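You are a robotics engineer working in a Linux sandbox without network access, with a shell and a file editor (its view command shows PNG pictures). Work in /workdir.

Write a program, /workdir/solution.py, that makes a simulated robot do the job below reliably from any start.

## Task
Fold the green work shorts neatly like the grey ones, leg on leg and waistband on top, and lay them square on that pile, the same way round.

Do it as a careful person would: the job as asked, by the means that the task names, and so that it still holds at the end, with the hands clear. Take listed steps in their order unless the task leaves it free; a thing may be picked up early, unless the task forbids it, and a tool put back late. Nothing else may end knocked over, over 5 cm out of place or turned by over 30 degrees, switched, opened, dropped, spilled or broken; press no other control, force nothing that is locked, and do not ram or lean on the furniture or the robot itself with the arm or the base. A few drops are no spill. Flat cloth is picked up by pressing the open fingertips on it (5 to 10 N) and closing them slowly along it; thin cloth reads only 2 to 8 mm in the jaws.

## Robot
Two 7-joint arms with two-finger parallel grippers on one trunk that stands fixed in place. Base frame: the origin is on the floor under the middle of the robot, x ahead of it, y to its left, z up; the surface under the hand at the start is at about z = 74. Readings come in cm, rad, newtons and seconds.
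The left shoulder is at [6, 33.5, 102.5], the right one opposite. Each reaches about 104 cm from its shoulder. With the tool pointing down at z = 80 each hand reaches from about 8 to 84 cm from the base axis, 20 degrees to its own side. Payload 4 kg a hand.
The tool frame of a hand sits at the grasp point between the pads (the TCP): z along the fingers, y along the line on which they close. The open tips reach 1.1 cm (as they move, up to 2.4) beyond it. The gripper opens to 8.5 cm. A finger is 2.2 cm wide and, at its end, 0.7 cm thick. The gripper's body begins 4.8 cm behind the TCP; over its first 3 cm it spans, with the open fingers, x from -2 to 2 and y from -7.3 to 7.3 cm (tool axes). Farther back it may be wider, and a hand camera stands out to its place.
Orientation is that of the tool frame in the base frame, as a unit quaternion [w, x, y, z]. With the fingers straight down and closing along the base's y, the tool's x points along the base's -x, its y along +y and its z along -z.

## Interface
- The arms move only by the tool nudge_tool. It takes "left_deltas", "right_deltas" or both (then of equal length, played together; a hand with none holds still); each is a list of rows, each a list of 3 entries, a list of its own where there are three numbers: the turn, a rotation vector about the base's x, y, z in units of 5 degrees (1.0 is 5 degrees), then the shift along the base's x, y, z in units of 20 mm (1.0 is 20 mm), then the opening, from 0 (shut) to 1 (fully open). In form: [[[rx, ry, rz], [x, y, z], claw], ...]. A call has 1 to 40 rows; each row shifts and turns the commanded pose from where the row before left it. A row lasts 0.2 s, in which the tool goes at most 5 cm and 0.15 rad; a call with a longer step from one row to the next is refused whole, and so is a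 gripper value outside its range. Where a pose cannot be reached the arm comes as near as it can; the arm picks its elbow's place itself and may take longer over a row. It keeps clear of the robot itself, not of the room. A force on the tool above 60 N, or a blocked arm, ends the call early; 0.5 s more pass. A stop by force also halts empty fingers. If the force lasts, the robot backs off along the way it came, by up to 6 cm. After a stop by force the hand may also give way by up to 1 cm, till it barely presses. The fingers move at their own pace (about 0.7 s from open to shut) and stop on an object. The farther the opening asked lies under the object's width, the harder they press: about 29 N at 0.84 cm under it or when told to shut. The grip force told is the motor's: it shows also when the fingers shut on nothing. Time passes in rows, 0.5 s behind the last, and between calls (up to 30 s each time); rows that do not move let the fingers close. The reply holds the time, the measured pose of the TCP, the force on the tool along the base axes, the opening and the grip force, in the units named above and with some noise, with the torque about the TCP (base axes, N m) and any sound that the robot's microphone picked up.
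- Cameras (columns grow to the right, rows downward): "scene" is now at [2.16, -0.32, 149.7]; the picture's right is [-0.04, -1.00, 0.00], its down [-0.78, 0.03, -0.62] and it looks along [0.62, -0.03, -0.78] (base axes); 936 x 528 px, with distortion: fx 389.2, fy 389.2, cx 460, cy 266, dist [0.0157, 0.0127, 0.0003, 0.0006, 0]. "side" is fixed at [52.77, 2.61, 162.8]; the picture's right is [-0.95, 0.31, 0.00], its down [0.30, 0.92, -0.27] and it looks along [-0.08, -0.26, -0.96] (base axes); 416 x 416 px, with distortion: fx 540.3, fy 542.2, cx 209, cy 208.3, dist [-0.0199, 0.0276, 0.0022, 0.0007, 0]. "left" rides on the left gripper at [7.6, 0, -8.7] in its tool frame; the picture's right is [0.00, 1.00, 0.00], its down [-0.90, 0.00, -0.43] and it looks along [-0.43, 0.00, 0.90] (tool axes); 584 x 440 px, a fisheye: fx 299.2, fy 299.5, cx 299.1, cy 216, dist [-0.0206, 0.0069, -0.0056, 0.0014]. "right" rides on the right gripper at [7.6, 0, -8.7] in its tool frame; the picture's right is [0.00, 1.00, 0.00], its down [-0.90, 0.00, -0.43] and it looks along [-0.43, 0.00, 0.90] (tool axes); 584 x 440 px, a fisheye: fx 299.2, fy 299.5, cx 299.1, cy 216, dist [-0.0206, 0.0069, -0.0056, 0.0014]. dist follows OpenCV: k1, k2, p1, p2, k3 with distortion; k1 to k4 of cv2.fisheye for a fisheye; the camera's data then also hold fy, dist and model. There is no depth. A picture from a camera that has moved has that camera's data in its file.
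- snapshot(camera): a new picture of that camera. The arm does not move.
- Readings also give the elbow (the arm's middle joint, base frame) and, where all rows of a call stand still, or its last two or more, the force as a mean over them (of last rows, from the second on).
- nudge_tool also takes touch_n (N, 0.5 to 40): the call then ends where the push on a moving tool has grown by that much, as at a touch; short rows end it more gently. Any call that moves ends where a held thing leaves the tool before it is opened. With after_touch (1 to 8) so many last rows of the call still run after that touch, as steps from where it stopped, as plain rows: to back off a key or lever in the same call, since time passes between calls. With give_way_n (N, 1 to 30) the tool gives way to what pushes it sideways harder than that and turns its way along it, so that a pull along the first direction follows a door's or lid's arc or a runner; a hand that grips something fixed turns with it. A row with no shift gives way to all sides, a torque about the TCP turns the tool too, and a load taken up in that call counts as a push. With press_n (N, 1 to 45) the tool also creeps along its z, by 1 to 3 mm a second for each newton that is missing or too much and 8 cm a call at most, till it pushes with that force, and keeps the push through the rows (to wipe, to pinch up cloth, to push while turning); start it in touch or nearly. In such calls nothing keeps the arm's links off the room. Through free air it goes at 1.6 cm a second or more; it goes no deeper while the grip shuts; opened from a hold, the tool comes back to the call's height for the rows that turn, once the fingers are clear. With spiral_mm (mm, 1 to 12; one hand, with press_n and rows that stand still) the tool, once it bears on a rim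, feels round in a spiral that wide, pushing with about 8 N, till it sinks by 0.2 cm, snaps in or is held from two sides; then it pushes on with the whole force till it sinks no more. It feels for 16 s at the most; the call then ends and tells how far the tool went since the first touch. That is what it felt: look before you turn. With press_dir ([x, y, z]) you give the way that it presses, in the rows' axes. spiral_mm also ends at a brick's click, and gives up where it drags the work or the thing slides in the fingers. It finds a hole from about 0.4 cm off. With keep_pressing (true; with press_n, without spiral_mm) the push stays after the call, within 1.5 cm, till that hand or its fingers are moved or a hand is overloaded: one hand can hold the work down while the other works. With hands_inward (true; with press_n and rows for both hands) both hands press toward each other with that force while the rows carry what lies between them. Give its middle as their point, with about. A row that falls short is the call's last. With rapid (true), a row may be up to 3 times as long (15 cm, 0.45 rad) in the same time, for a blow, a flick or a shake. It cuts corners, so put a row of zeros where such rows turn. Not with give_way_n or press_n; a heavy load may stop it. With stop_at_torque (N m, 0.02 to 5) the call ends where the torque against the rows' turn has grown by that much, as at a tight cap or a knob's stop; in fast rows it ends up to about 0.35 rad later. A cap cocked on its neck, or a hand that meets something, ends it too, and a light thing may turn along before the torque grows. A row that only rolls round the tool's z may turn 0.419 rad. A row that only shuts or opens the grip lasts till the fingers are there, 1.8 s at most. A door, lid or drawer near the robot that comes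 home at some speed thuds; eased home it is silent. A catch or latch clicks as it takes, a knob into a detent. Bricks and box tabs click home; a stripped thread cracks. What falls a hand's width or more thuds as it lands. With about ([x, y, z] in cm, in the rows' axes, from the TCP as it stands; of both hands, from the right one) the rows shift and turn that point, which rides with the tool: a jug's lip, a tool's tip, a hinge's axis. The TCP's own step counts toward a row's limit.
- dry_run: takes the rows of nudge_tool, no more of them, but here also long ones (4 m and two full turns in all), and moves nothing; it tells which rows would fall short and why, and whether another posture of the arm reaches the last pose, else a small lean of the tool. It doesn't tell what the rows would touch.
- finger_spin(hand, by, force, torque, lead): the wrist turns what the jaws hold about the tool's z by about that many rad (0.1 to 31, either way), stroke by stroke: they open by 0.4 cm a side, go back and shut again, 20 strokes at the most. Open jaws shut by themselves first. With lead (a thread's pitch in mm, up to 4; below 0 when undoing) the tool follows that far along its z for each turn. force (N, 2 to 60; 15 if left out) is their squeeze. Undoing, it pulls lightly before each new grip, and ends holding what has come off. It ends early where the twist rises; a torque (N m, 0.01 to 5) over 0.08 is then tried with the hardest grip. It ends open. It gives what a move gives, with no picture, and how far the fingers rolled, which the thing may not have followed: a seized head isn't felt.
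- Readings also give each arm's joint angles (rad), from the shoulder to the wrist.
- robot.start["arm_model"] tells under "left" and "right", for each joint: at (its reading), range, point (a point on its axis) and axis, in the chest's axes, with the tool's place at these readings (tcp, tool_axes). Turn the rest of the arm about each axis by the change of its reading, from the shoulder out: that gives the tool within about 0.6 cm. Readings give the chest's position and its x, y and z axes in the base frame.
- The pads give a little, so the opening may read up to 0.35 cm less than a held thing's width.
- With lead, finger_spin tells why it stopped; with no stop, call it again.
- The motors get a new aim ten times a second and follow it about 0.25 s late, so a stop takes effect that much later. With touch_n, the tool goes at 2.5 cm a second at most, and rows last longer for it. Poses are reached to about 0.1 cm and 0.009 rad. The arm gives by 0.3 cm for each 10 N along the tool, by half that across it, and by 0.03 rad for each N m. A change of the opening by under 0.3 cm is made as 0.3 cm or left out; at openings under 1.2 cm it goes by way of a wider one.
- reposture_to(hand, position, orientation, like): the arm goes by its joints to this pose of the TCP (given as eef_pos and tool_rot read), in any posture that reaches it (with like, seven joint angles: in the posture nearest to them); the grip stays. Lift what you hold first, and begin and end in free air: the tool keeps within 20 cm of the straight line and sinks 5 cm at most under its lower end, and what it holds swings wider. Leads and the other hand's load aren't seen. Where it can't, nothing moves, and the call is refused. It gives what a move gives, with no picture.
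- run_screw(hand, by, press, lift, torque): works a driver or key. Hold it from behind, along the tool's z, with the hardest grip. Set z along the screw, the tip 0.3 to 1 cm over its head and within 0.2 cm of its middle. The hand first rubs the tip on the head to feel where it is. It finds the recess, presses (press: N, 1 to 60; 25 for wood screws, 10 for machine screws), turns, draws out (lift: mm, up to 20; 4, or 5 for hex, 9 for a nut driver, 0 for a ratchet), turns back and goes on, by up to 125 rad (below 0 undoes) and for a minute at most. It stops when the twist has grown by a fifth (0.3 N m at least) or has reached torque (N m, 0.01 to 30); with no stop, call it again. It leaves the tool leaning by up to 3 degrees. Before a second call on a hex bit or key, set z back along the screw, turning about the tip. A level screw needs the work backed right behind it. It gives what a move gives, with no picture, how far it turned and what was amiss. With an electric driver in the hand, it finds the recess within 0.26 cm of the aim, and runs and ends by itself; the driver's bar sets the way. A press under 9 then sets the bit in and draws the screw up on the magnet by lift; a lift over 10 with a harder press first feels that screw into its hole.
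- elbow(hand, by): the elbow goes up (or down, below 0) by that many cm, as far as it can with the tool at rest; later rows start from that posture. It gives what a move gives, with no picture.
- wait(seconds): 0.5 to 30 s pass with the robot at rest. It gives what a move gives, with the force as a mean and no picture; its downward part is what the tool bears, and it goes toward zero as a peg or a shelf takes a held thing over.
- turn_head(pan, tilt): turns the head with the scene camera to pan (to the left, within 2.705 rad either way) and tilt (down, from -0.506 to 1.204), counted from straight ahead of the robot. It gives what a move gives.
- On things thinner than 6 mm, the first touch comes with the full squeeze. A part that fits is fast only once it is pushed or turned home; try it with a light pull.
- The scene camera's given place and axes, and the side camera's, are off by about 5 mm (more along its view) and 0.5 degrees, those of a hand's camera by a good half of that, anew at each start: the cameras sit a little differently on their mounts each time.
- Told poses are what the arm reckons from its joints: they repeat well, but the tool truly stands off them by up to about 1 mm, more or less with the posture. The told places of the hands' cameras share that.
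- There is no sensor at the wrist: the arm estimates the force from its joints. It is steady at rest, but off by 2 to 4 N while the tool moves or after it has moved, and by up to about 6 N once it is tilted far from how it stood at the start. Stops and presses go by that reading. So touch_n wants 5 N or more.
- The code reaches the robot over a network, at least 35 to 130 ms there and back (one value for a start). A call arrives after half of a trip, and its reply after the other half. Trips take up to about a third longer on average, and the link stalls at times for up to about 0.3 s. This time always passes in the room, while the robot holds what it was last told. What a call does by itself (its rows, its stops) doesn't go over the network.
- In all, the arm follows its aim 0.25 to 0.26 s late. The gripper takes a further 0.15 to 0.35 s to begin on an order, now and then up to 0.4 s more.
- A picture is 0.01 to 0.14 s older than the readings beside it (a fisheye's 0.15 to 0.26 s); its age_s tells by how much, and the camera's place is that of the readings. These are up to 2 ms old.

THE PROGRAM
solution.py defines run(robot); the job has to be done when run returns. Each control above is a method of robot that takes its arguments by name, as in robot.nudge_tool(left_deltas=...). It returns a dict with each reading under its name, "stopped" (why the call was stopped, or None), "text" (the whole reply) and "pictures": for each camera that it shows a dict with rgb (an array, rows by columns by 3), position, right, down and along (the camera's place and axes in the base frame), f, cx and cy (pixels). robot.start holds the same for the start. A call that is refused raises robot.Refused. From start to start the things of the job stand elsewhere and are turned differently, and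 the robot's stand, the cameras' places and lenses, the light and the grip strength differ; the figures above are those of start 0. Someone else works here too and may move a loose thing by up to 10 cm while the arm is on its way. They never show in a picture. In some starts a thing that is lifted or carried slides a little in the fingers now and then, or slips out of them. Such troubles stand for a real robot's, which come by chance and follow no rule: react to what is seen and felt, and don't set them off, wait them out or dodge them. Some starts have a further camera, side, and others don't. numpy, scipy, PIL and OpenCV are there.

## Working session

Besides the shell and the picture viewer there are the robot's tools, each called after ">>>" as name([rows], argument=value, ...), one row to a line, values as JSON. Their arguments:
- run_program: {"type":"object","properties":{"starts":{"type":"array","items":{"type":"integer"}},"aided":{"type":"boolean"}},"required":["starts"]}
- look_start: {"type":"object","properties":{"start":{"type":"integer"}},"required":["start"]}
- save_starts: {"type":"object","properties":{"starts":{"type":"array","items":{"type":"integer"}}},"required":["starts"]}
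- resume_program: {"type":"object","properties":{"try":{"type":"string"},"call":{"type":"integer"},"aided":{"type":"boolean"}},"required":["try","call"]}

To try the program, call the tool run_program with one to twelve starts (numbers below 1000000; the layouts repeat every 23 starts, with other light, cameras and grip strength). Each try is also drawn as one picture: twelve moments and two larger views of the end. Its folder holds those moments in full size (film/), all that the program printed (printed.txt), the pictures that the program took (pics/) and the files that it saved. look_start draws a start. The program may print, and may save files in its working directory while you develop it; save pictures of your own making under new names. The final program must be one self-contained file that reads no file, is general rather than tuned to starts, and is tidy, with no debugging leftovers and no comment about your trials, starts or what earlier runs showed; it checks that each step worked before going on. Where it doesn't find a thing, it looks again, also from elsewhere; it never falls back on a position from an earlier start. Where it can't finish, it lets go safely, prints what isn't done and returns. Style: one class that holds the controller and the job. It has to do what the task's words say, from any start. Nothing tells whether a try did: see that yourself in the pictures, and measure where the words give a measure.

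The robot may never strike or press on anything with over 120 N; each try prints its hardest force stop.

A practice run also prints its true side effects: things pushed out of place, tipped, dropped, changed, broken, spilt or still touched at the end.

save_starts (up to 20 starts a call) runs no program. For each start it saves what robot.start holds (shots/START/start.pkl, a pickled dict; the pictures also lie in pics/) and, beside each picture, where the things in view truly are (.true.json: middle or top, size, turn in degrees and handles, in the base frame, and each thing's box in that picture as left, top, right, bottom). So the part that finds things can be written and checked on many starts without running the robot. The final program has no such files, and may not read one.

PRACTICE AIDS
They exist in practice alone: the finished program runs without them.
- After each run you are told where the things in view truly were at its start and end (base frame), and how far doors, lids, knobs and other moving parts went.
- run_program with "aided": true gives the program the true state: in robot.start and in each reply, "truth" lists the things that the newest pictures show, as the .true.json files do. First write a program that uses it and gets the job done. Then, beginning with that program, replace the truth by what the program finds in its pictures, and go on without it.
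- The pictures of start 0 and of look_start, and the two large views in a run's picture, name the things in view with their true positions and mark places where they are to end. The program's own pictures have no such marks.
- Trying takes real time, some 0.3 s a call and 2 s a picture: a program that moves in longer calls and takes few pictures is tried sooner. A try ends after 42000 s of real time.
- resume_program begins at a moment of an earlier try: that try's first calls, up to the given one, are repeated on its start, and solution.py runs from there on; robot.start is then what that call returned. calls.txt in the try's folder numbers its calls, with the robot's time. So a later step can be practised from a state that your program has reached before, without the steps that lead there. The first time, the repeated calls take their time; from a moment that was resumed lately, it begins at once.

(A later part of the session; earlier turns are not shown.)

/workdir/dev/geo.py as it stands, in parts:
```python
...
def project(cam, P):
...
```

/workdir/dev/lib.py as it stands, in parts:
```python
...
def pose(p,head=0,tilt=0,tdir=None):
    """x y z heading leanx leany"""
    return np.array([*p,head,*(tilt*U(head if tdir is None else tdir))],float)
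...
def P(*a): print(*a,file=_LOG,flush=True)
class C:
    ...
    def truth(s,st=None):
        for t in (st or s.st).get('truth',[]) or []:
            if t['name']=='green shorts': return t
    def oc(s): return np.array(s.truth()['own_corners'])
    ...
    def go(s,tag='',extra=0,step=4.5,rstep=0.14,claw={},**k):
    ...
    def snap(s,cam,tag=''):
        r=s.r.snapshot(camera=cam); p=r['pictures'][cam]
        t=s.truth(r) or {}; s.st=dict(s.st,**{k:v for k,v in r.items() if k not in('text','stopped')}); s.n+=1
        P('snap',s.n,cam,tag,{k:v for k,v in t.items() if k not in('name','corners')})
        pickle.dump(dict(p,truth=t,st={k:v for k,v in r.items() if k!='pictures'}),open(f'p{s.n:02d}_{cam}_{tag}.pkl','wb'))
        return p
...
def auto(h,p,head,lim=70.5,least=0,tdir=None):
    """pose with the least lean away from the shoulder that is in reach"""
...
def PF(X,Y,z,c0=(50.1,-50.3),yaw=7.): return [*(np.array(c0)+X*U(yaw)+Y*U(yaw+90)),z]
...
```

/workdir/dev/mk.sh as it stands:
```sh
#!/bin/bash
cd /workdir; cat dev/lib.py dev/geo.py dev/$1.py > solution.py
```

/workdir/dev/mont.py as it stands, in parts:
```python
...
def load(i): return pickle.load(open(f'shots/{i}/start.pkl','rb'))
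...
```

View /workdir/out/a.png

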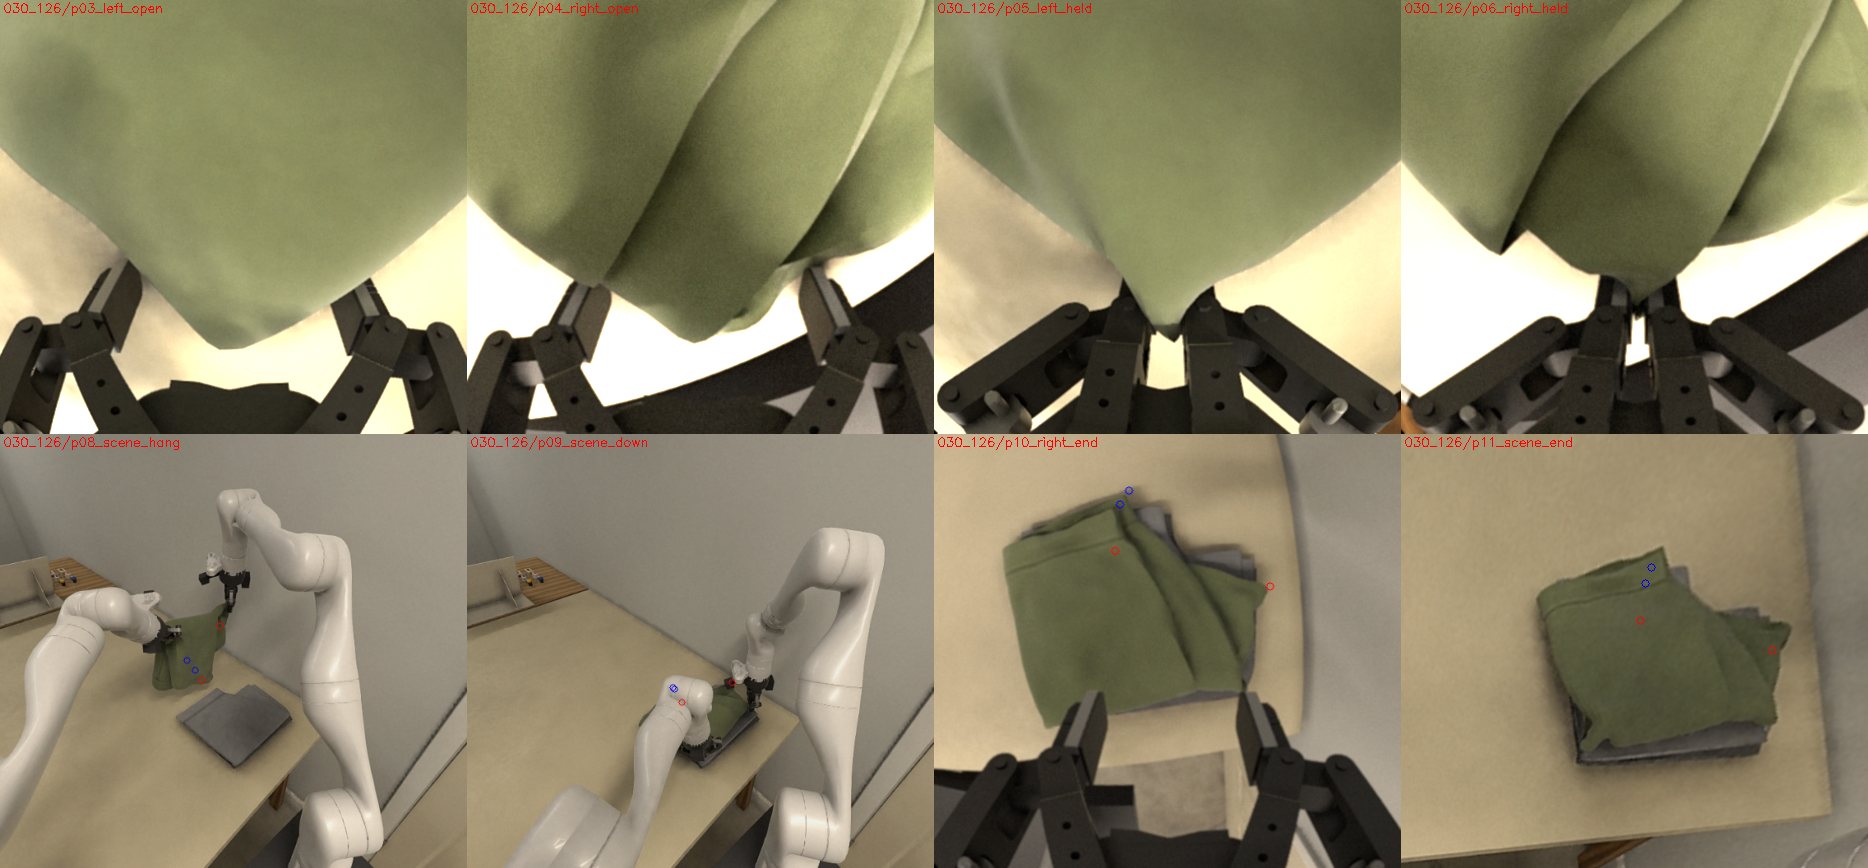

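```bash
cd /workdir; cat runs/010_start126/solution.py | sed -n '/^def run/,$p'; for s in 11 34 57 80 103 126; do echo == $s; ls runs/010_start$s/*.pkl 2>/dev/null | xargs -n1 basename | tr '\n' ' '; echo; done; cut -c1-230 runs/010_start126/log.txt
```

```text
def run(robot):
    c=C(robot); v=variant(robot); P('variant',v)
    oc=c.oc(); g=np.array(c.truth()['centre'])
    c.go('turn',left=pose(c.pos('left'),20),right=pose(c.pos('right'),-20))
    y0=-1
    if v<3:
        c.pinch(left=(oc[3],-90,0),z0=74.8)
        hang(c,'left'); c.head([48,-2,110]); c.st=robot.wait(seconds=1); c.snap('scene','hang')
        p=c.oc()[2]; hd=float(np.clip(ang(np.array([48,-2])-p[:2]),-10,100)); a=rot_of(pose(p,hd,55)).apply([0,0,1])
        c.go('pre',right=pose(p-10*a+[0,0,1],hd,55),claw={'right':.9}); c.snap('right'); p=c.oc()[2]
        c.go('in',right=pose(p+1.0*a+[0,0,.7],hd,55),step=3); c.grip('shut',right=0)
        W=lambda x,z,t:dict(left=pose([x,y0+17,z],-70,t,-15),right=pose([x,y0-17,z],70,t,15))
        def run_(tag,L,**k): c.go(tag,**{h:[W(*w)[h] for w in L] for h in SH},**k)
        run_('level',[(55,128,50)],extra=2); c.snap('scene','level')
        if v==0: run_('lay',[(78,124,55),(76,118,55),(55,97,35),(40,85,15),(30,78.5,0)])
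        if v==1: run_('lay',[(32,126,45),(32,112,30),(50,90,20),(72,79,20)])
        if v==2:
            run_('back',[(40,124,50)],extra=2)
            run_('fling',[(50,125,50),(65,125,55),(79,123,60),(74,112,55),(63,101,45),(52,91,30),(42,84,15),(30,78.5,0)],step=[15]*6+[8,5],rstep=.44,rapid=True)
        finish(c)
    else:
        if v==3:
            c.go('top',left=[pose([*g[:2],95],0),pose([*g[:2],82],0)],claw={'left':.8}); c.grip('shut',left=0); h='left'
            hang(c,h,z=130); c.snap('scene','hang'); tail(c,h)
            c.grip('open',left=.6); c.go('off',left=PARK['left']); h='right'
        if v==4:
            p=oc[1][:2]; d=g[:2]-p; c.pinch(right=(p+1*d/np.linalg.norm(d),0,0)); h='right'
        if v==5:
            c.pinch(left=(oc[3],-90,0),z0=74.8); h='left'
        hang(c,h); c.head([48,-2,110]); c.snap('scene','hang'); tail(c,h,{3:None,4:0,5:1}[v])
        w=26 if v<5 else 30
        W=lambda x,z,t:dict(left=pose([x,y0+w,z],-45,t,0),right=pose([x,y0-w,z],45,t,0))
        def run_(tag,L,**k): c.go(tag,**{h:[W(*w)[h] for w in L] for h in SH},**k)
        run_('level',[(58,130,55)],extra=3); c.head([58,0,105]); c.snap('scene','level')
        run_('lay',[(78,124,55),(76,118,55),(55,97,35),(42,86,10),(33,82,0)])
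        finish(c)
== 11
p01_scene_hang.pkl p02_right_.pkl p03_scene_level.pkl p04_scene_end.pkl 
== 34
p01_scene_hang.pkl p02_right_.pkl p03_scene_level.pkl p04_scene_end.pkl 
== 57
p01_scene_hang.pkl p02_right_.pkl p03_scene_level.pkl p04_scene_end.pkl 
== 80
p01_scene_hang.pkl 
== 103
p01_scene_hang.pkl p02_scene_tail.pkl p03_scene_level.pkl p04_scene_end.pkl 
== 126
p01_scene_hang.pkl p02_scene_tail.pkl p03_scene_level.pkl p04_scene_end.pkl 
variant 5
[turn] t=5.6 real=5 | l [45.2, 8.9, 108.2] F[-0.9, 0.5, 1.3] gap 8.51 | r [45.2, -30.1, 107.9] F[-0.2, 0.6, 0.4] gap 8.51 
[down] t=9.9 real=15 | l [53.2, 1.7, 77.8] F[0.0, 0.3, 1.0] gap 5.11 | r [45.2, -30.1, 107.9] F[-0.1, 0.9, 0.6] gap 8.51 
[press] t=11.1 real=28 | l [53.2, 1.7, 77.2] F[-0.1, 0.2, 2.9] gap 5.11 | r [45.2, -30.1, 107.9] F[0.0, 0.8, 0.5] gap 8.51 
[shut] t=12.9 real=51 | l [53.1, 1.6, 77.1] F[-0.7, 0.6, 5.9] gap 0.2 | r [45.2, -30.1, 107.9] F[-0.1, 0.9, 0.6] gap 8.51 
[hang] t=17.6 real=93 | l [47.9, -1.9, 141.9] F[0.4, -0.8, -2.0] gap 0.2 | r [42.0, -50.0, 108.0] F[-0.5, 2.6, -1.4] gap 8.51 
snap 1 scene hang {'centre': [49.9, -3.6, 106.2], 'top_z': 140.3, 'own_corners': [[55.9, 2.9, 93.2], [50.7, -12.8, 74.2], [56.9, -10.4, 105.2], [50.3, -3.3, 138.6]], 'lies_open': 0.12, 'neck': [57.4, -4.5, 120.1]}
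[tail] t=22.9 real=130 | l [48.0, 20.0, 109.6] F[0.4, -1.1, 1.2] gap 0.2 | r [42.0, -50.0, 108.0] F[-0.3, 1.6, -1.1] gap 8.51 
snap 2 scene tail {'centre': [48.9, 4.8, 81.1], 'top_z': 107.6, 'own_corners': [[48.5, 8.0, 74.1], [47.5, -25.6, 74.2], [59.7, 15.4, 74.4], [49.9, 19.3, 105.9]], 'lies_open': 0.31, 'neck': [55.2, 20.5, 86.7]}
[down] t=27.4 real=154 | l [48.0, 20.0, 109.6] F[0.3, -0.5, 0.7] gap 0.2 | r [47.5, -24.1, 77.2] F[-2.0, 0.4, -0.3] gap 5.11 
[press] t=28.6 real=162 | l [48.0, 20.0, 109.6] F[0.1, -0.5, 0.8] gap 0.2 | r [47.6, -24.0, 76.4] F[-1.7, -0.2, 4.5] gap 5.17 
[shut] t=31.2 real=186 | l [48.0, 20.0, 109.6] F[0.3, -0.5, 0.2] gap 0.2 | r [47.7, -23.9, 76.8] F[-1.4, 2.1, 7.5] gap 0.59 
[level] t=35.1 real=223 | l [58.1, 28.8, 130.1] F[-1.7, -5.6, -1.4] gap 0.2 | r [57.8, -30.8, 129.7] F[-0.7, 5.2, -1.5] gap 0.52 
snap 3 scene level {'centre': [60.0, -0.8, 116.7], 'top_z': 131.8, 'own_corners': [[57.5, 5.2, 88.7], [60.1, -30.6, 128.4], [65.4, 2.0, 104.4], [60.9, 29.0, 127.3]], 'lies_open': 0.19, 'neck': [61.7, 14.7, 113.6]}
[lay] t=41.4 real=282 | l [33.7, 29.1, 82.8] F[3.7, -5.5, 14.7] gap 0.2 | r [33.2, -31.2, 82.0] F[0.5, 4.7, -0.4] gap 0.52 
[open] t=43.8 real=302 | l [34.0, 29.1, 83.0] F[-1.0, 0.5, 1.0] gap 4.28 | r [33.5, -31.2, 82.0] F[-1.0, 0.5, -1.0] gap 4.25 
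[away] t=46.3 real=305 | l [39.0, 42.2, 107.0] F[-0.5, -0.5, 0.5] gap 4.28 | r [41.5, -50.1, 107.9] F[-0.9, 0.7, -0.6] gap 4.25 
snap 4 scene end {'centre': [40.7, -0.8, 74.8], 'top_z': 81.8, 'own_corners': [[63.2, 3.8, 74.1], [32.7, -32.3, 74.3], [53.8, 2.4, 77.8], [32.8, 25.0, 81.0]], 'lies_open': 0.56, 'neck': [44.5, 14.6, 74.6]}
```

```bash
cd /workdir; for e in e9 e10 e11 e12 e14 e15; do echo "#### $e"; cat dev/$e.py; done; for r in 011_start11 012_start11 013_start126 014_start126 019_start126 020_start126; do echo $r; ls runs/$r/*.pkl | xargs -n1 basename | tr '\n' ' '; echo; done
```

```text
#### e9
def run(robot):
    c=C(robot); c.snap('scene'); 
    c.grip('open',right=.55)
    c.go('up',right=c.shift('right',[0,0,8]))
    p=c.oc()[0][:2]
    c.go('look',right=auto('right',[p[0]-3,p[1]-2,90],azim('right',p))); c.snap('right','apex')
    pinch1(c,'right',p+[.5,0],op=.55); c.snap('right','held')
    y=-3
    def W(x,z,w=23,dz=5,dx=0): return ([x+dx,y+w,z-dz],[x-dx,y-w,z+dz])
    hs=(-30,45)
    both(c,'lift',[([40,22,100],[58,-10,105]),W(58,131,19)],hs)
    both(c,'taut',[W(58,131,26,5.6)],hs,touch_n=7)
    d=np.linalg.norm(c.pos('left')-c.pos('right')); P('taut',d)
    w=np.sqrt((d-1)**2-100)/2
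    both(c,'ease',[W(72,130,w)],hs,extra=2); c.head([65,-3,105]); c.snap('scene','hang'); c.snap('side','hang')
    both(c,'lay',[W(76,126,w),W(72,118,w),W(50,100,w,4,1),W(32,92,w,3,3)],hs)
    c.head([50,0,74]); c.snap('scene','half'); c.snap('left','half'); c.snap('right','half'); c.snap('side','half')
#### e10
def run(robot):
    c=C(robot); y=-4; hs=(-30,45)
    def W(x,z,dz,dx=0):
        w=np.sqrt(22.7**2-dz*dz-dx*dx); return ([x+dx,y+w,z-dz],[x-dx,y-w,z+dz])
    for k,dz in enumerate((0,-5,-10)):
        both(c,'hang',[W(55,120,dz),W(72,133,dz)] if k else [W(72,133,dz)],hs,extra=1); c.head([65,-3,105]); c.snap('scene',f'hang{k}')
        both(c,'lay',[W(78,129,dz),W(74,122,dz),W(66,115,dz),W(56,107,4),W(46,100,4,1),W(31,92,3,3)],hs)
        c.head([50,0,74]); c.snap('scene',f'half{k}')
#### e11
def run(robot):
    c=C(robot); y=-4; hs=(-30,45)
    both(c,'down',[([26,18,82],[26,-27.3,84]),([24,17.5,77.5],[27,-27.7,77.5])],hs)
    c.grip('open',left=.5,right=.5)
    c.go('up',**{h:c.shift(h,[0,0,10]) for h in SH})
    c.head([50,0,74]); c.snap('scene','flat'); c.snap('side','flat'); oc=c.oc()
    W3,H0=oc[2][:2],oc[1][:2]
    c.go('look',left=pose([*(W3+[-1,0]),90],-90),right=auto('right',[*(H0+[-3,0]),90],azim('right',H0))); c.snap('left','far'); c.snap('right','far')
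#### e12
def run(robot):
    c=C(robot)
    A=np.array([58.3,20.0]); B=np.array([72.3,-12.3]); a=np.array([23.5,16.3]); b=np.array([25.5,-27.5])
    c.pinch(op=.5,left=(A,-90,0),right=(B,azim('right',B),0)); c.snap('left','held'); c.snap('right','held')
    hs=(-90,azim('right',B)+20)
    L=[([57,19.8,83],[70,-21,84]),([50,19,89],[60,-24.5,93]),([41,18,91],[46,-26,96]),([32,17,88],[34,-27,90]),([*(a+[0,0]),79.5],[*b,79.5]),([*a,78],[*b,78])]
    both(c,'fold',L[:3],hs,step=3.5); c.snap('scene','mid'); c.snap('side','mid')
    both(c,'fold',L[3:],hs,step=3.5)
    c.grip('open',left=.5,right=.5)
    c.go('up',**{h:c.shift(h,[0,0,12]) for h in SH})
    c.snap('side','folded'); c.snap('left','folded'); c.snap('right','folded')
    c.go('away',**{h:PARK[h] for h in SH}); c.head([45,0,74]); c.snap('scene','folded')
#### e14
def run(robot):
    c=C(robot); hs=(-30,45); yaw=7; o=np.array([0,-13.])
    def W(x,z,w=22.6): m=o+x*U(yaw); return ([*(m+w*U(yaw+90)),z],[*(m-w*U(yaw+90)),z])
    both(c,'hang',[W(84,138)],hs,extra=1)
    both(c,'lay',[W(88,131),W(83,123),W(62,103),W(46,88),W(37,80),W(34,77.7)],hs)
    c.grip('open',left=.5,right=.5)
    c.go('up',**{h:c.shift(h,[0,0,12]) for h in SH})
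    oc=c.oc() if c.truth() else None
    pl=c.snap('left','near'); pr=c.snap('right','near'); oc=c.oc()
    a,da=tip(pl,oc[3],U(135+13)); b,db=tip(pr,oc[0],U(-135+13)); P('near',a,da,b,db)
    c.head([60,0,74]); ps=c.snap('scene','flat')
    A,_=tip(ps,oc[2],U(45+20)); B,_=tip(ps,oc[1],U(-20))
    c.go('look',left=pose([*(A+[-1,-1]),89],-90),right=auto('right',[*(B+[-4,0]),89],azim('right',B))); pl=c.snap('left','far'); pr=c.snap('right','far')
    A,dA=tip(pl,A,U(45+20)); B,dB=tip(pr,B,U(-20)); P('far',A,dA,B,dB)
#### e15
def run(robot):
    c=C(robot)
    A=np.array([64.5,23.8])+1.8*np.array([-.37,-.93]); B=np.array([87.2,-10.])+1.5*np.array([-1,0.]); a=np.array([29.7,13.4])+1.8*np.array([.86,-.51]); b=np.array([33.35,-31.75])+1.5*np.array([.85,.52])
    t=np.hypot(*auto('right',[*B,77],0)[4:])
    c.pinch(op=.5,left=(A,-70,0),right=(B,azim('right',B),t))
    B1=A+45*(B-A)/np.linalg.norm(B-A); m=(a+A)/2
    d=U(-70); B0=m+d*44.5+U(20)*28  # where the far hem corner belongs
    def arc(p,q,f,r): return [*((p+q)/2+(p-q)/2*np.cos(f)),77.6+r*np.sin(f)]
    L=[(arc(A,a,f,13),arc(B0,b,f,19)) for f in np.radians([25,55,90,125,155,170,180])]
    L=[(l,r) for l,r in L]; P(np.round(L,1), [np.linalg.norm(np.subtract(*w)) for w in L])
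    both(c,'fold',L,(-70,45),step=3.5)
    c.grip('open',left=.5,right=.5)
    c.go('up',**{h:c.shift(h,[0,0,12]) for h in SH})
    c.snap('left','folded'); c.snap('right','folded')
    c.go('away',**{h:PARK[h] for h in SH}); c.head([45,0,74]); c.snap('scene','folded')
011_start11
p01_scene_.pkl p02_left_.pkl p03_right_.pkl p04_scene_level.pkl p05_scene_shake.pkl p06_scene_tilt.pkl p07_scene_back.pkl p08_scene_end.pkl 
012_start11
p01_right_.pkl p02_right_.pkl p03_right_.pkl p04_right_.pkl p05_scene_end.pkl 
013_start126
p01_scene_.pkl p02_right_apex.pkl p03_right_held.pkl p04_scene_hang.pkl p05_side_hang.pkl p06_scene_half.pkl p07_left_half.pkl p08_right_half.pkl p09_side_half.pkl 
014_start126
p01_scene_hang0.pkl p02_scene_half0.pkl p03_scene_hang1.pkl p04_scene_half1.pkl p05_scene_hang2.pkl p06_scene_half2.pkl 
019_start126
p01_left_near.pkl p02_right_near.pkl p03_scene_flat.pkl p04_left_far.pkl p05_right_far.pkl 
020_start126
p01_left_folded.pkl p02_right_folded.pkl p03_scene_folded.pkl 
```

```bash
cd /workdir; python dev/top.py 4 0.2 15 100 -50 45 runs/010_start103/p02* runs/010_start103/p04* runs/010_start126/p02* runs/010_start126/p04* runs/010_start11/p04* runs/010_start34/p04* runs/010_start57/p04* runs/019*/p03* r:runs/013*/p04* r:runs/013*/p02* r:runs/019*/p01* r:runs/019*/p02*
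```

```text
(no output)
```

View /workdir/out/a.png

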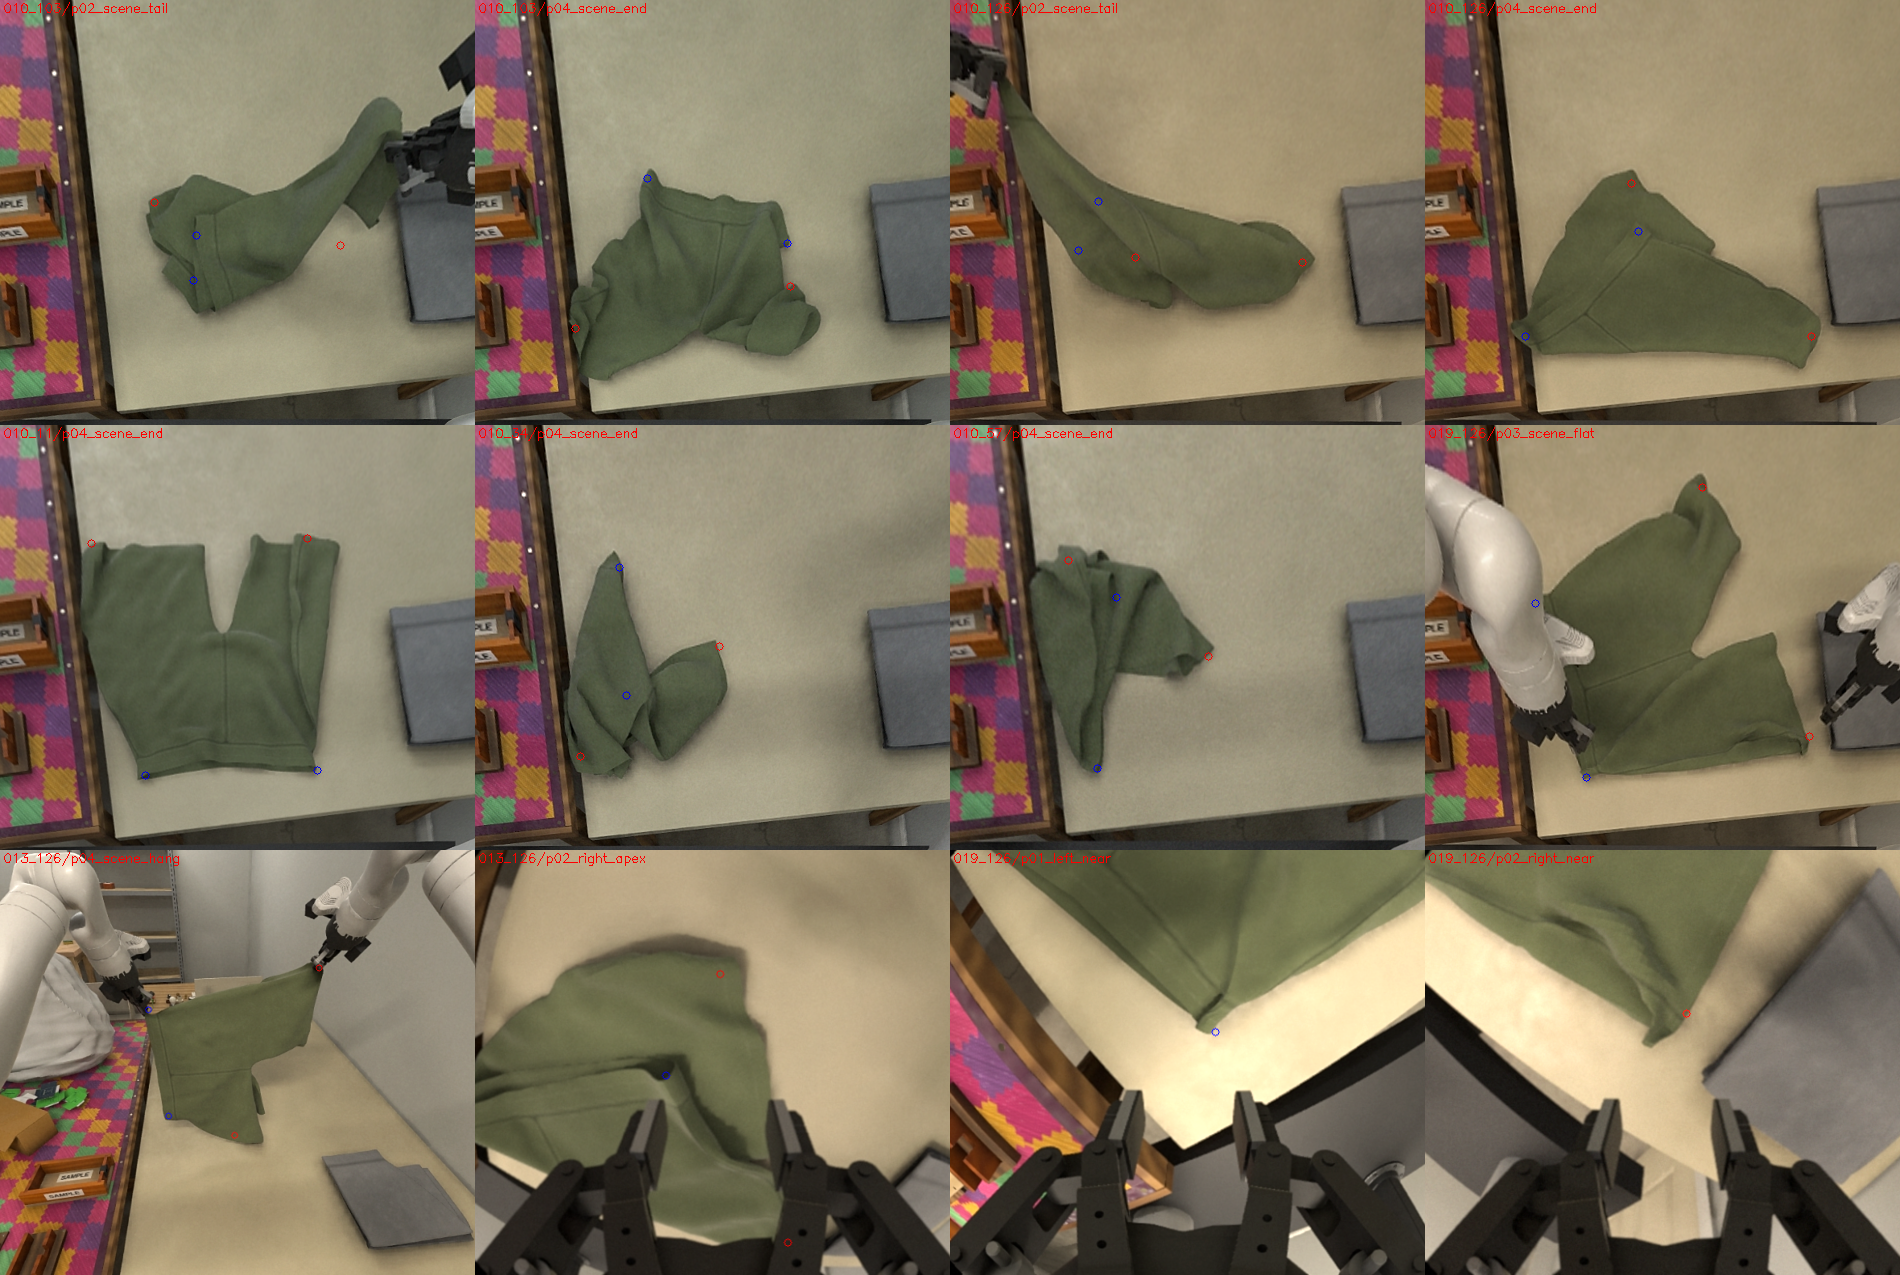

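```bash
cd /workdir; cat > dev/z.py <<'E'
import sys,pickle,glob,cv2,numpy as np
sys.path.insert(0,'/workdir/dev')
from geo import *
ims=[]
for f,k,r in [('runs/010_start57/p04*',None,0),('runs/019*/p02*',0,130),('runs/019*/p05*',1,130),('runs/020*/p02*',1,150),('runs/019*/p04*',2,130),('runs/027*/p04*',2,150)]:
    p=pickle.load(open(sorted(glob.glob(f))[0],'rb')); oc=p['truth']['own_corners']
    if k is None: k=int(np.argmin([c[1] for c in oc])); r=50
    u=project(p,oc[k]); im=cv2.getRectSubPix(p['rgb'],(2*r,2*r),(float(u[0]),float(u[1])))
    im=cv2.resize(im,(520,520),interpolation=cv2.INTER_CUBIC)[:,:,::-1].copy(); cv2.circle(im,(260,260),5,(0,0,255),1); ims.append(im)
cv2.imwrite('out/a.png',np.vstack([np.hstack(ims[:3]),np.hstack(ims[3:])]))
E
python dev/z.py
```

```text
(no output)
```

View /workdir/out/a.png

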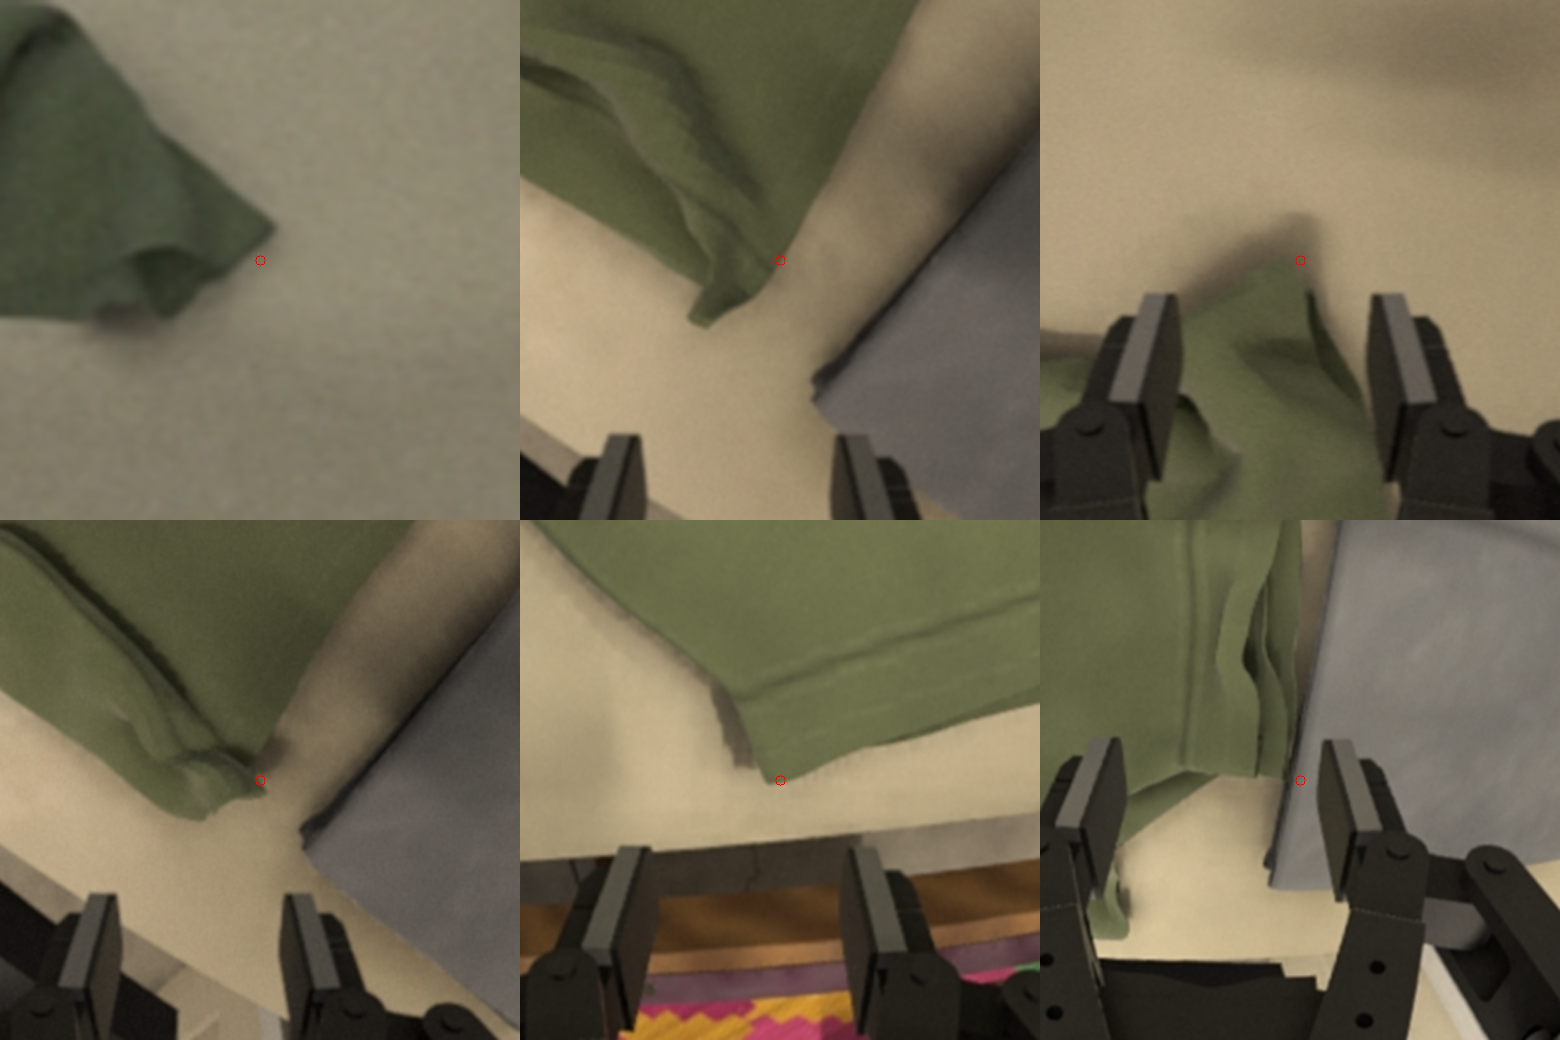

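```bash
cd /workdir; cat > dev/e23.py <<'E'
def run(robot):
    c=C(robot)
    c.go('park',left=pose([22,52,112],20),right=pose([22,-52,112],-20),rstep=.149,step=4.9)
    c.st=robot.turn_head(pan=-0.3,tilt=0.95); c.snap('scene','a')
    g=np.array(c.truth()['centre'])
    c.go('look',left=auto('left',[g[0]-5,g[1],102],0,least=10)); c.snap('left','heap')
    p=[t for t in robot.start['truth'] if t['name']=='folded grey shorts']
    P(p); t=max(p,key=lambda t:t['centre'][2]); q=np.array(t['centre'][:2]); yaw=t['yaw']+90
    c.go('look',left=pose([22,52,112],20),right=auto('right',PF(-8,3,104,q,yaw),yaw,least=15)); c.snap('right','pile')
    pickle.dump(robot.start['truth'],open('truth.pkl','wb'))
E
bash dev/mk.sh e23
```

```text
(no output)
```

>>> run_program(starts=[0,1,2,3,4,5,6,7,8,9,10,11], aided=true)

```text
start 0: the program ran to its end; ended at 16 s after 7 calls; force stops 0; side effects: none; picture: runs/031_start0/film.png
truly, at the start (base frame, cm): green shorts middle [58.8, -9.6, 77.3], its own corners (two of the hem, then the upper outer ends) [[53.9, -9.7, 74.1], [57.1, -21.0, 74.1], [68.1, -19.9, 74.4], [67.2, -4.8, 74.3]], the middle of its top edge [62.6, -16.6, 74.1], 19% lying open; notched end middle [48.2, 39.4, 82.5], turned -84.0 degrees; folded grey shorts middle [64.0, -49.4, 76.4], turned -83.0 degrees; folded grey shorts middle [62.3, -51.0, 74.8], turned -85.0 degrees; plain end middle [47.7, 44.2, 82.5], turned -84.0 degrees; sample box middle [66.5, 41.8, 82.6], turned -84.0 degrees
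truly, at the end (base frame, cm): green shorts middle [58.8, -9.6, 77.3], its own corners (two of the hem, then the upper outer ends) [[53.9, -9.7, 74.1], [57.1, -21.0, 74.1], [68.1, -19.9, 74.4], [67.2, -4.8, 74.3]], the middle of its top edge [62.6, -16.6, 74.1], 19% lying open; folded grey shorts middle [64.0, -49.4, 76.4], turned -83.0 degrees; folded grey shorts middle [62.3, -51.0, 74.8], turned -85.0 degrees; plain end middle [47.7, 44.2, 82.5], turned -84.0 degrees; plywood back middle [47.2, 62.4, 81.1], turned -84.0 degrees; notched end middle [48.2, 39.4, 82.5], turned -84.0 degrees

start 1: the program ran to its end; ended at 17 s after 7 calls; force stops 0; side effects: none; picture: runs/031_start1/film.png
truly, at the start (base frame, cm): green shorts middle [58.1, -19.5, 77.3], its own corners (two of the hem, then the upper outer ends) [[53.4, -18.3, 74.1], [53.3, -30.0, 74.1], [64.1, -32.0, 74.4], [67.5, -17.2, 74.3]], the middle of its top edge [59.8, -27.3, 74.1], 19% lying open; notched end middle [45.6, 30.6, 82.5], turned -91.0 degrees; sample box middle [64.1, 30.7, 82.6], turned -91.0 degrees; plain end middle [45.7, 35.4, 82.5], turned -91.0 degrees; folded grey shorts middle [50.2, -59.4, 76.4], turned -90.0 degrees; folded grey shorts middle [48.3, -60.9, 74.8], turned -92.0 degrees
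truly, at the end (base frame, cm): green shorts middle [58.1, -19.5, 77.3], its own corners (two of the hem, then the upper outer ends) [[53.4, -18.3, 74.1], [53.3, -30.0, 74.1], [64.1, -32.0, 74.4], [67.5, -17.2, 74.3]], the middle of its top edge [59.8, -27.3, 74.1], 19% lying open; folded grey shorts middle [50.2, -59.4, 76.4], turned -90.0 degrees; folded grey shorts middle [48.3, -60.9, 74.8], turned -92.0 degrees; plywood back middle [47.6, 53.5, 81.1], turned -91.0 degrees; plain end middle [45.7, 35.4, 82.5], turned -91.0 degrees; notched end middle [45.6, 30.6, 82.5], turned -91.0 degrees

start 2: the program ran to its end; ended at 16 s after 7 calls; force stops 0; side effects: none; picture: runs/031_start2/film.png
truly, at the start (base frame, cm): green shorts middle [47.0, -20.7, 77.3], its own corners (two of the hem, then the upper outer ends) [[43.1, -17.7, 74.1], [38.5, -28.5, 74.1], [47.6, -34.5, 74.4], [56.5, -22.3, 74.3]], the middle of its top edge [45.5, -28.5, 74.1], 19% lying open; folded grey shorts middle [41.9, -68.7, 76.4], turned -92.0 degrees; folded grey shorts middle [40.0, -70.1, 74.8], turned -95.0 degrees; sample box middle [59.2, 20.8, 82.6], turned -93.0 degrees; notched end middle [40.7, 21.5, 82.5], turned -93.0 degrees; plain end middle [40.9, 26.3, 82.5], turned -93.0 degrees
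truly, at the end (base frame, cm): green shorts middle [47.0, -20.7, 77.3], its own corners (two of the hem, then the upper outer ends) [[43.1, -17.7, 74.1], [38.5, -28.5, 74.1], [47.6, -34.5, 74.4], [56.5, -22.3, 74.3]], the middle of its top edge [45.5, -28.5, 74.1], 19% lying open; folded grey shorts middle [41.9, -68.7, 76.4], turned -92.0 degrees; folded grey shorts middle [40.0, -70.1, 74.8], turned -95.0 degrees; plywood back middle [43.4, 44.3, 81.1], turned -93.0 degrees; plain end middle [40.9, 26.3, 82.5], turned -93.0 degrees

start 3: the program ran to its end; ended at 15 s after 7 calls; force stops 0; side effects: none; picture: runs/031_start3/film.png
truly, at the start (base frame, cm): green shorts middle [58.3, -1.3, 77.3], its own corners (two of the hem, then the upper outer ends) [[53.4, -0.6, 74.1], [54.8, -12.3, 74.1], [65.8, -12.9, 74.4], [67.3, 2.1, 74.3]], the middle of its top edge [60.9, -8.8, 74.1], 19% lying open; notched end middle [47.0, 42.3, 82.5], turned -87.0 degrees; folded grey shorts middle [58.1, -47.2, 76.4], turned -86.0 degrees; plain end middle [46.7, 47.0, 82.5], turned -87.0 degrees; folded grey shorts middle [56.3, -48.8, 74.8], turned -88.0 degrees; sample box middle [65.4, 43.7, 82.6], turned -87.0 degrees
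truly, at the end (base frame, cm): green shorts middle [58.3, -1.3, 77.3], its own corners (two of the hem, then the upper outer ends) [[53.4, -0.6, 74.1], [54.8, -12.3, 74.1], [65.8, -12.9, 74.4], [67.3, 2.1, 74.3]], the middle of its top edge [60.9, -8.8, 74.1], 19% lying open; folded grey shorts middle [58.1, -47.2, 76.4], turned -86.0 degrees; folded grey shorts middle [56.3, -48.8, 74.8], turned -88.0 degrees; plain end middle [46.7, 47.0, 82.5], turned -87.0 degrees; notched end middle [47.0, 42.3, 82.5], turned -87.0 degrees; plywood back middle [47.2, 65.2, 81.1], turned -87.0 degrees

start 4: the program ran to its end; ended at 15 s after 7 calls; force stops 0; side effects: none; picture: runs/031_start4/film.png
truly, at the start (base frame, cm): green shorts middle [50.8, 9.0, 77.3], its own corners (two of the hem, then the upper outer ends) [[45.9, 8.5, 74.1], [50.0, -2.6, 74.1], [60.8, -0.6, 74.4], [58.8, 14.4, 74.3]], the middle of its top edge [55.1, 2.3, 74.1], 19% lying open; folded grey shorts middle [55.6, -37.0, 76.4], turned -79.0 degrees; folded grey shorts middle [54.0, -38.8, 74.8], turned -82.0 degrees; notched end middle [34.9, 50.7, 82.5], turned -81.0 degrees; sample box middle [53.1, 54.1, 82.6], turned -81.0 degrees; plain end middle [34.2, 55.5, 82.5], turned -81.0 degrees
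truly, at the end (base frame, cm): green shorts middle [50.8, 9.0, 77.3], its own corners (two of the hem, then the upper outer ends) [[45.9, 8.5, 74.1], [50.0, -2.6, 74.1], [60.8, -0.6, 74.4], [58.8, 14.4, 74.3]], the middle of its top edge [55.1, 2.3, 74.1], 19% lying open; folded grey shorts middle [55.6, -37.0, 76.4], turned -79.0 degrees; folded grey shorts middle [54.0, -38.8, 74.8], turned -82.0 degrees; plain end middle [34.2, 55.5, 82.5], turned -81.0 degrees; notched end middle [34.9, 50.7, 82.5], turned -81.0 degrees; plywood back middle [32.7, 73.6, 81.1], turned -81.0 degrees; sample box middle [53.1, 54.1, 82.6], turned -81.0 degrees

start 5: the program crashed; ended at 11 s after 5 calls; force stops 0; side effects: none; picture: runs/031_start5/film.png
truly, at the start (base frame, cm): green shorts middle [62.2, 38.5, 77.3], its own corners (two of the hem, then the upper outer ends) [[57.3, 37.9, 74.1], [61.6, 27.0, 74.1], [72.4, 29.2, 74.4], [70.0, 44.1, 74.3]], the middle of its top edge [66.6, 31.9, 74.1], 18% lying open; notched end middle [35.9, 70.8, 82.5], turned -57.0 degrees; plain end middle [33.3, 74.8, 82.5], turned -57.0 degrees; sample box middle [51.3, 81.1, 82.6], turned -57.0 degrees; plywood back middle [24.8, 90.9, 81.1], turned -57.0 degrees
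truly, at the end (base frame, cm): green shorts middle [62.2, 38.5, 77.3], its own corners (two of the hem, then the upper outer ends) [[57.3, 37.9, 74.1], [61.6, 27.0, 74.1], [72.4, 29.2, 74.4], [70.0, 44.1, 74.3]], the middle of its top edge [66.6, 31.9, 74.1], 18% lying open; notched end middle [35.9, 70.8, 82.5], turned -57.0 degrees
Traceback (most recent call last):
  File "solution.py", line 176, in run
    P(p); t=max(p,key=lambda t:t['centre'][2]); q=np.array(t['centre'][:2]); yaw=t['yaw']+90
            ~~~^^^^^^^^^^^^^^^^^^^^^^^^^^^^^^^
ValueError: max() iterable argument is empty

start 6: the program ran to its end; ended at 15 s after 7 calls; force stops 0; side effects: none; picture: runs/031_start6/film.png
truly, at the start (base frame, cm): green shorts middle [62.7, 0.9, 77.3], its own corners (two of the hem, then the upper outer ends) [[58.1, 2.4, 74.1], [57.4, -9.4, 74.1], [68.1, -11.9, 74.4], [72.2, 2.7, 74.3]], the middle of its top edge [64.1, -6.9, 74.1], 19% lying open; folded grey shorts middle [53.4, -44.6, 76.4], turned -100.0 degrees; folded grey shorts middle [51.2, -45.7, 74.8], turned -103.0 degrees; notched end middle [65.2, 44.8, 82.5], turned -102.0 degrees
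truly, at the end (base frame, cm): green shorts middle [62.7, 0.9, 77.3], its own corners (two of the hem, then the upper outer ends) [[58.1, 2.4, 74.1], [57.4, -9.4, 74.1], [68.1, -11.9, 74.4], [72.2, 2.7, 74.3]], the middle of its top edge [64.1, -6.9, 74.1], 19% lying open; folded grey shorts middle [53.4, -44.6, 76.4], turned -100.0 degrees; folded grey shorts middle [51.2, -45.7, 74.8], turned -103.0 degrees

start 7: the program ran to its end; ended at 16 s after 7 calls; force stops 0; side effects: none; picture: runs/031_start7/film.png
truly, at the start (base frame, cm): green shorts middle [63.3, -1.3, 77.3], its own corners (two of the hem, then the upper outer ends) [[58.6, 0.1, 74.1], [58.0, -11.6, 74.1], [68.7, -14.1, 74.4], [72.8, 0.4, 74.3]], the middle of its top edge [64.6, -9.2, 74.1], 18% lying open; folded grey shorts middle [65.0, -45.4, 76.4], turned -79.0 degrees; notched end middle [43.9, 42.3, 82.5], turned -80.0 degrees; folded grey shorts middle [63.4, -47.1, 74.8], turned -82.0 degrees; plain end middle [43.1, 47.0, 82.5], turned -80.0 degrees; sample box middle [62.0, 45.8, 82.6], turned -80.0 degrees
truly, at the end (base frame, cm): green shorts middle [63.3, -1.3, 77.3], its own corners (two of the hem, then the upper outer ends) [[58.6, 0.1, 74.1], [58.0, -11.6, 74.1], [68.7, -14.1, 74.4], [72.8, 0.4, 74.3]], the middle of its top edge [64.6, -9.2, 74.1], 18% lying open; folded grey shorts middle [65.0, -45.4, 76.4], turned -79.0 degrees; folded grey shorts middle [63.4, -47.1, 74.8], turned -82.0 degrees; plain end middle [43.1, 47.0, 82.5], turned -80.0 degrees; notched end middle [43.9, 42.3, 82.5], turned -80.0 degrees; plywood back middle [41.5, 65.1, 81.1], turned -80.0 degrees

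start 8: the program crashed; ended at 13 s after 5 calls; force stops 0; side effects: none; picture: runs/031_start8/film.png
truly, at the start (base frame, cm): green shorts middle [58.7, -36.0, 77.3], its own corners (two of the hem, then the upper outer ends) [[54.4, -33.7, 74.1], [51.7, -45.2, 74.1], [61.8, -49.5, 74.4], [68.3, -35.9, 74.3]], the middle of its top edge [58.6, -43.9, 74.1], 19% lying open; notched end middle [51.7, 8.8, 82.5], turned -99.0 degrees; plain end middle [52.5, 13.5, 82.5], turned -99.0 degrees; sample box middle [70.0, 6.2, 82.6], turned -99.0 degrees
truly, at the end (base frame, cm): green shorts middle [58.7, -36.0, 77.3], its own corners (two of the hem, then the upper outer ends) [[54.4, -33.7, 74.1], [51.7, -45.2, 74.1], [61.8, -49.5, 74.4], [68.3, -35.9, 74.3]], the middle of its top edge [58.6, -43.9, 74.1], 19% lying open
Traceback (most recent call last):
  File "solution.py", line 176, in run
    P(p); t=max(p,key=lambda t:t['centre'][2]); q=np.array(t['centre'][:2]); yaw=t['yaw']+90
            ~~~^^^^^^^^^^^^^^^^^^^^^^^^^^^^^^^
ValueError: max() iterable argument is empty

start 9: the program ran to its end; ended at 15 s after 7 calls; force stops 0; side effects: none; picture: runs/031_start9/film.png
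truly, at the start (base frame, cm): green shorts middle [56.8, 3.2, 77.3], its own corners (two of the hem, then the upper outer ends) [[52.0, 2.5, 74.1], [56.5, -8.4, 74.1], [67.2, -6.0, 74.4], [64.7, 8.9, 74.3]], the middle of its top edge [61.4, -3.3, 74.1], 19% lying open; notched end middle [39.2, 41.8, 82.5], turned -77.0 degrees; plain end middle [38.2, 46.5, 82.5], turned -77.0 degrees; folded grey shorts middle [65.3, -44.5, 76.4], turned -76.0 degrees; folded grey shorts middle [63.8, -46.4, 74.8], turned -79.0 degrees; sample box middle [57.2, 46.3, 82.6], turned -77.0 degrees
truly, at the end (base frame, cm): green shorts middle [56.8, 3.2, 77.3], its own corners (two of the hem, then the upper outer ends) [[52.0, 2.5, 74.1], [56.5, -8.4, 74.1], [67.2, -6.0, 74.4], [64.7, 8.9, 74.3]], the middle of its top edge [61.4, -3.3, 74.1], 19% lying open; folded grey shorts middle [65.3, -44.5, 76.4], turned -76.0 degrees; folded grey shorts middle [63.8, -46.4, 74.8], turned -79.0 degrees; plain end middle [38.2, 46.5, 82.5], turned -77.0 degrees; notched end middle [39.2, 41.8, 82.5], turned -77.0 degrees; plywood back middle [35.6, 64.5, 81.1], turned -77.0 degrees

start 10: the program crashed; ended at 11 s after 5 calls; force stops 0; side effects: none; picture: runs/031_start10/film.png
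truly, at the start (base frame, cm): green shorts middle [55.3, -11.2, 77.3], its own corners (two of the hem, then the upper outer ends) [[50.5, -11.7, 74.1], [54.6, -22.7, 74.1], [65.4, -20.7, 74.4], [63.3, -5.7, 74.3]], the middle of its top edge [59.7, -17.8, 74.1], 18% lying open; notched end middle [43.8, 29.8, 82.5], turned -78.0 degrees; plain end middle [42.8, 34.5, 82.5], turned -78.0 degrees; sample box middle [61.8, 34.1, 82.6], turned -78.0 degrees
truly, at the end (base frame, cm): green shorts middle [55.3, -11.2, 77.3], its own corners (two of the hem, then the upper outer ends) [[50.5, -11.7, 74.1], [54.6, -22.7, 74.1], [65.4, -20.7, 74.4], [63.3, -5.7, 74.3]], the middle of its top edge [59.7, -17.8, 74.1], 18% lying open
Traceback (most recent call last):
  File "solution.py", line 176, in run
    P(p); t=max(p,key=lambda t:t['centre'][2]); q=np.array(t['centre'][:2]); yaw=t['yaw']+90
            ~~~^^^^^^^^^^^^^^^^^^^^^^^^^^^^^^^
ValueError: max() iterable argument is empty

start 11: the program ran to its end; ended at 15 s after 7 calls; force stops 0; side effects: none; picture: runs/031_start11/film.png
truly, at the start (base frame, cm): green shorts middle [44.3, -2.2, 77.3], its own corners (two of the hem, then the upper outer ends) [[39.4, -1.7, 74.1], [41.4, -13.4, 74.1], [52.4, -13.4, 74.4], [53.1, 1.7, 74.3]], the middle of its top edge [47.3, -9.5, 74.1], 19% lying open; folded grey shorts middle [50.1, -50.3, 76.4], turned -83.0 degrees; folded grey shorts middle [48.4, -52.0, 74.8], turned -85.0 degrees; notched end middle [34.3, 38.5, 82.5], turned -84.0 degrees; sample box middle [52.6, 40.9, 82.6], turned -84.0 degrees; plain end middle [33.8, 43.3, 82.5], turned -84.0 degrees
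truly, at the end (base frame, cm): green shorts middle [44.3, -2.2, 77.3], its own corners (two of the hem, then the upper outer ends) [[39.4, -1.7, 74.1], [41.4, -13.4, 74.1], [52.4, -13.4, 74.4], [53.1, 1.7, 74.3]], the middle of its top edge [47.3, -9.5, 74.1], 19% lying open; folded grey shorts middle [50.1, -50.3, 76.4], turned -83.0 degrees; folded grey shorts middle [48.4, -52.0, 74.8], turned -85.0 degrees; plain end middle [33.8, 43.3, 82.5], turned -84.0 degrees; plywood back middle [33.3, 61.4, 81.1], turned -84.0 degrees; notched end middle [34.3, 38.5, 82.5], turned -84.0 degrees; sample box middle [52.6, 40.9, 82.6], turned -84.0 degrees
```

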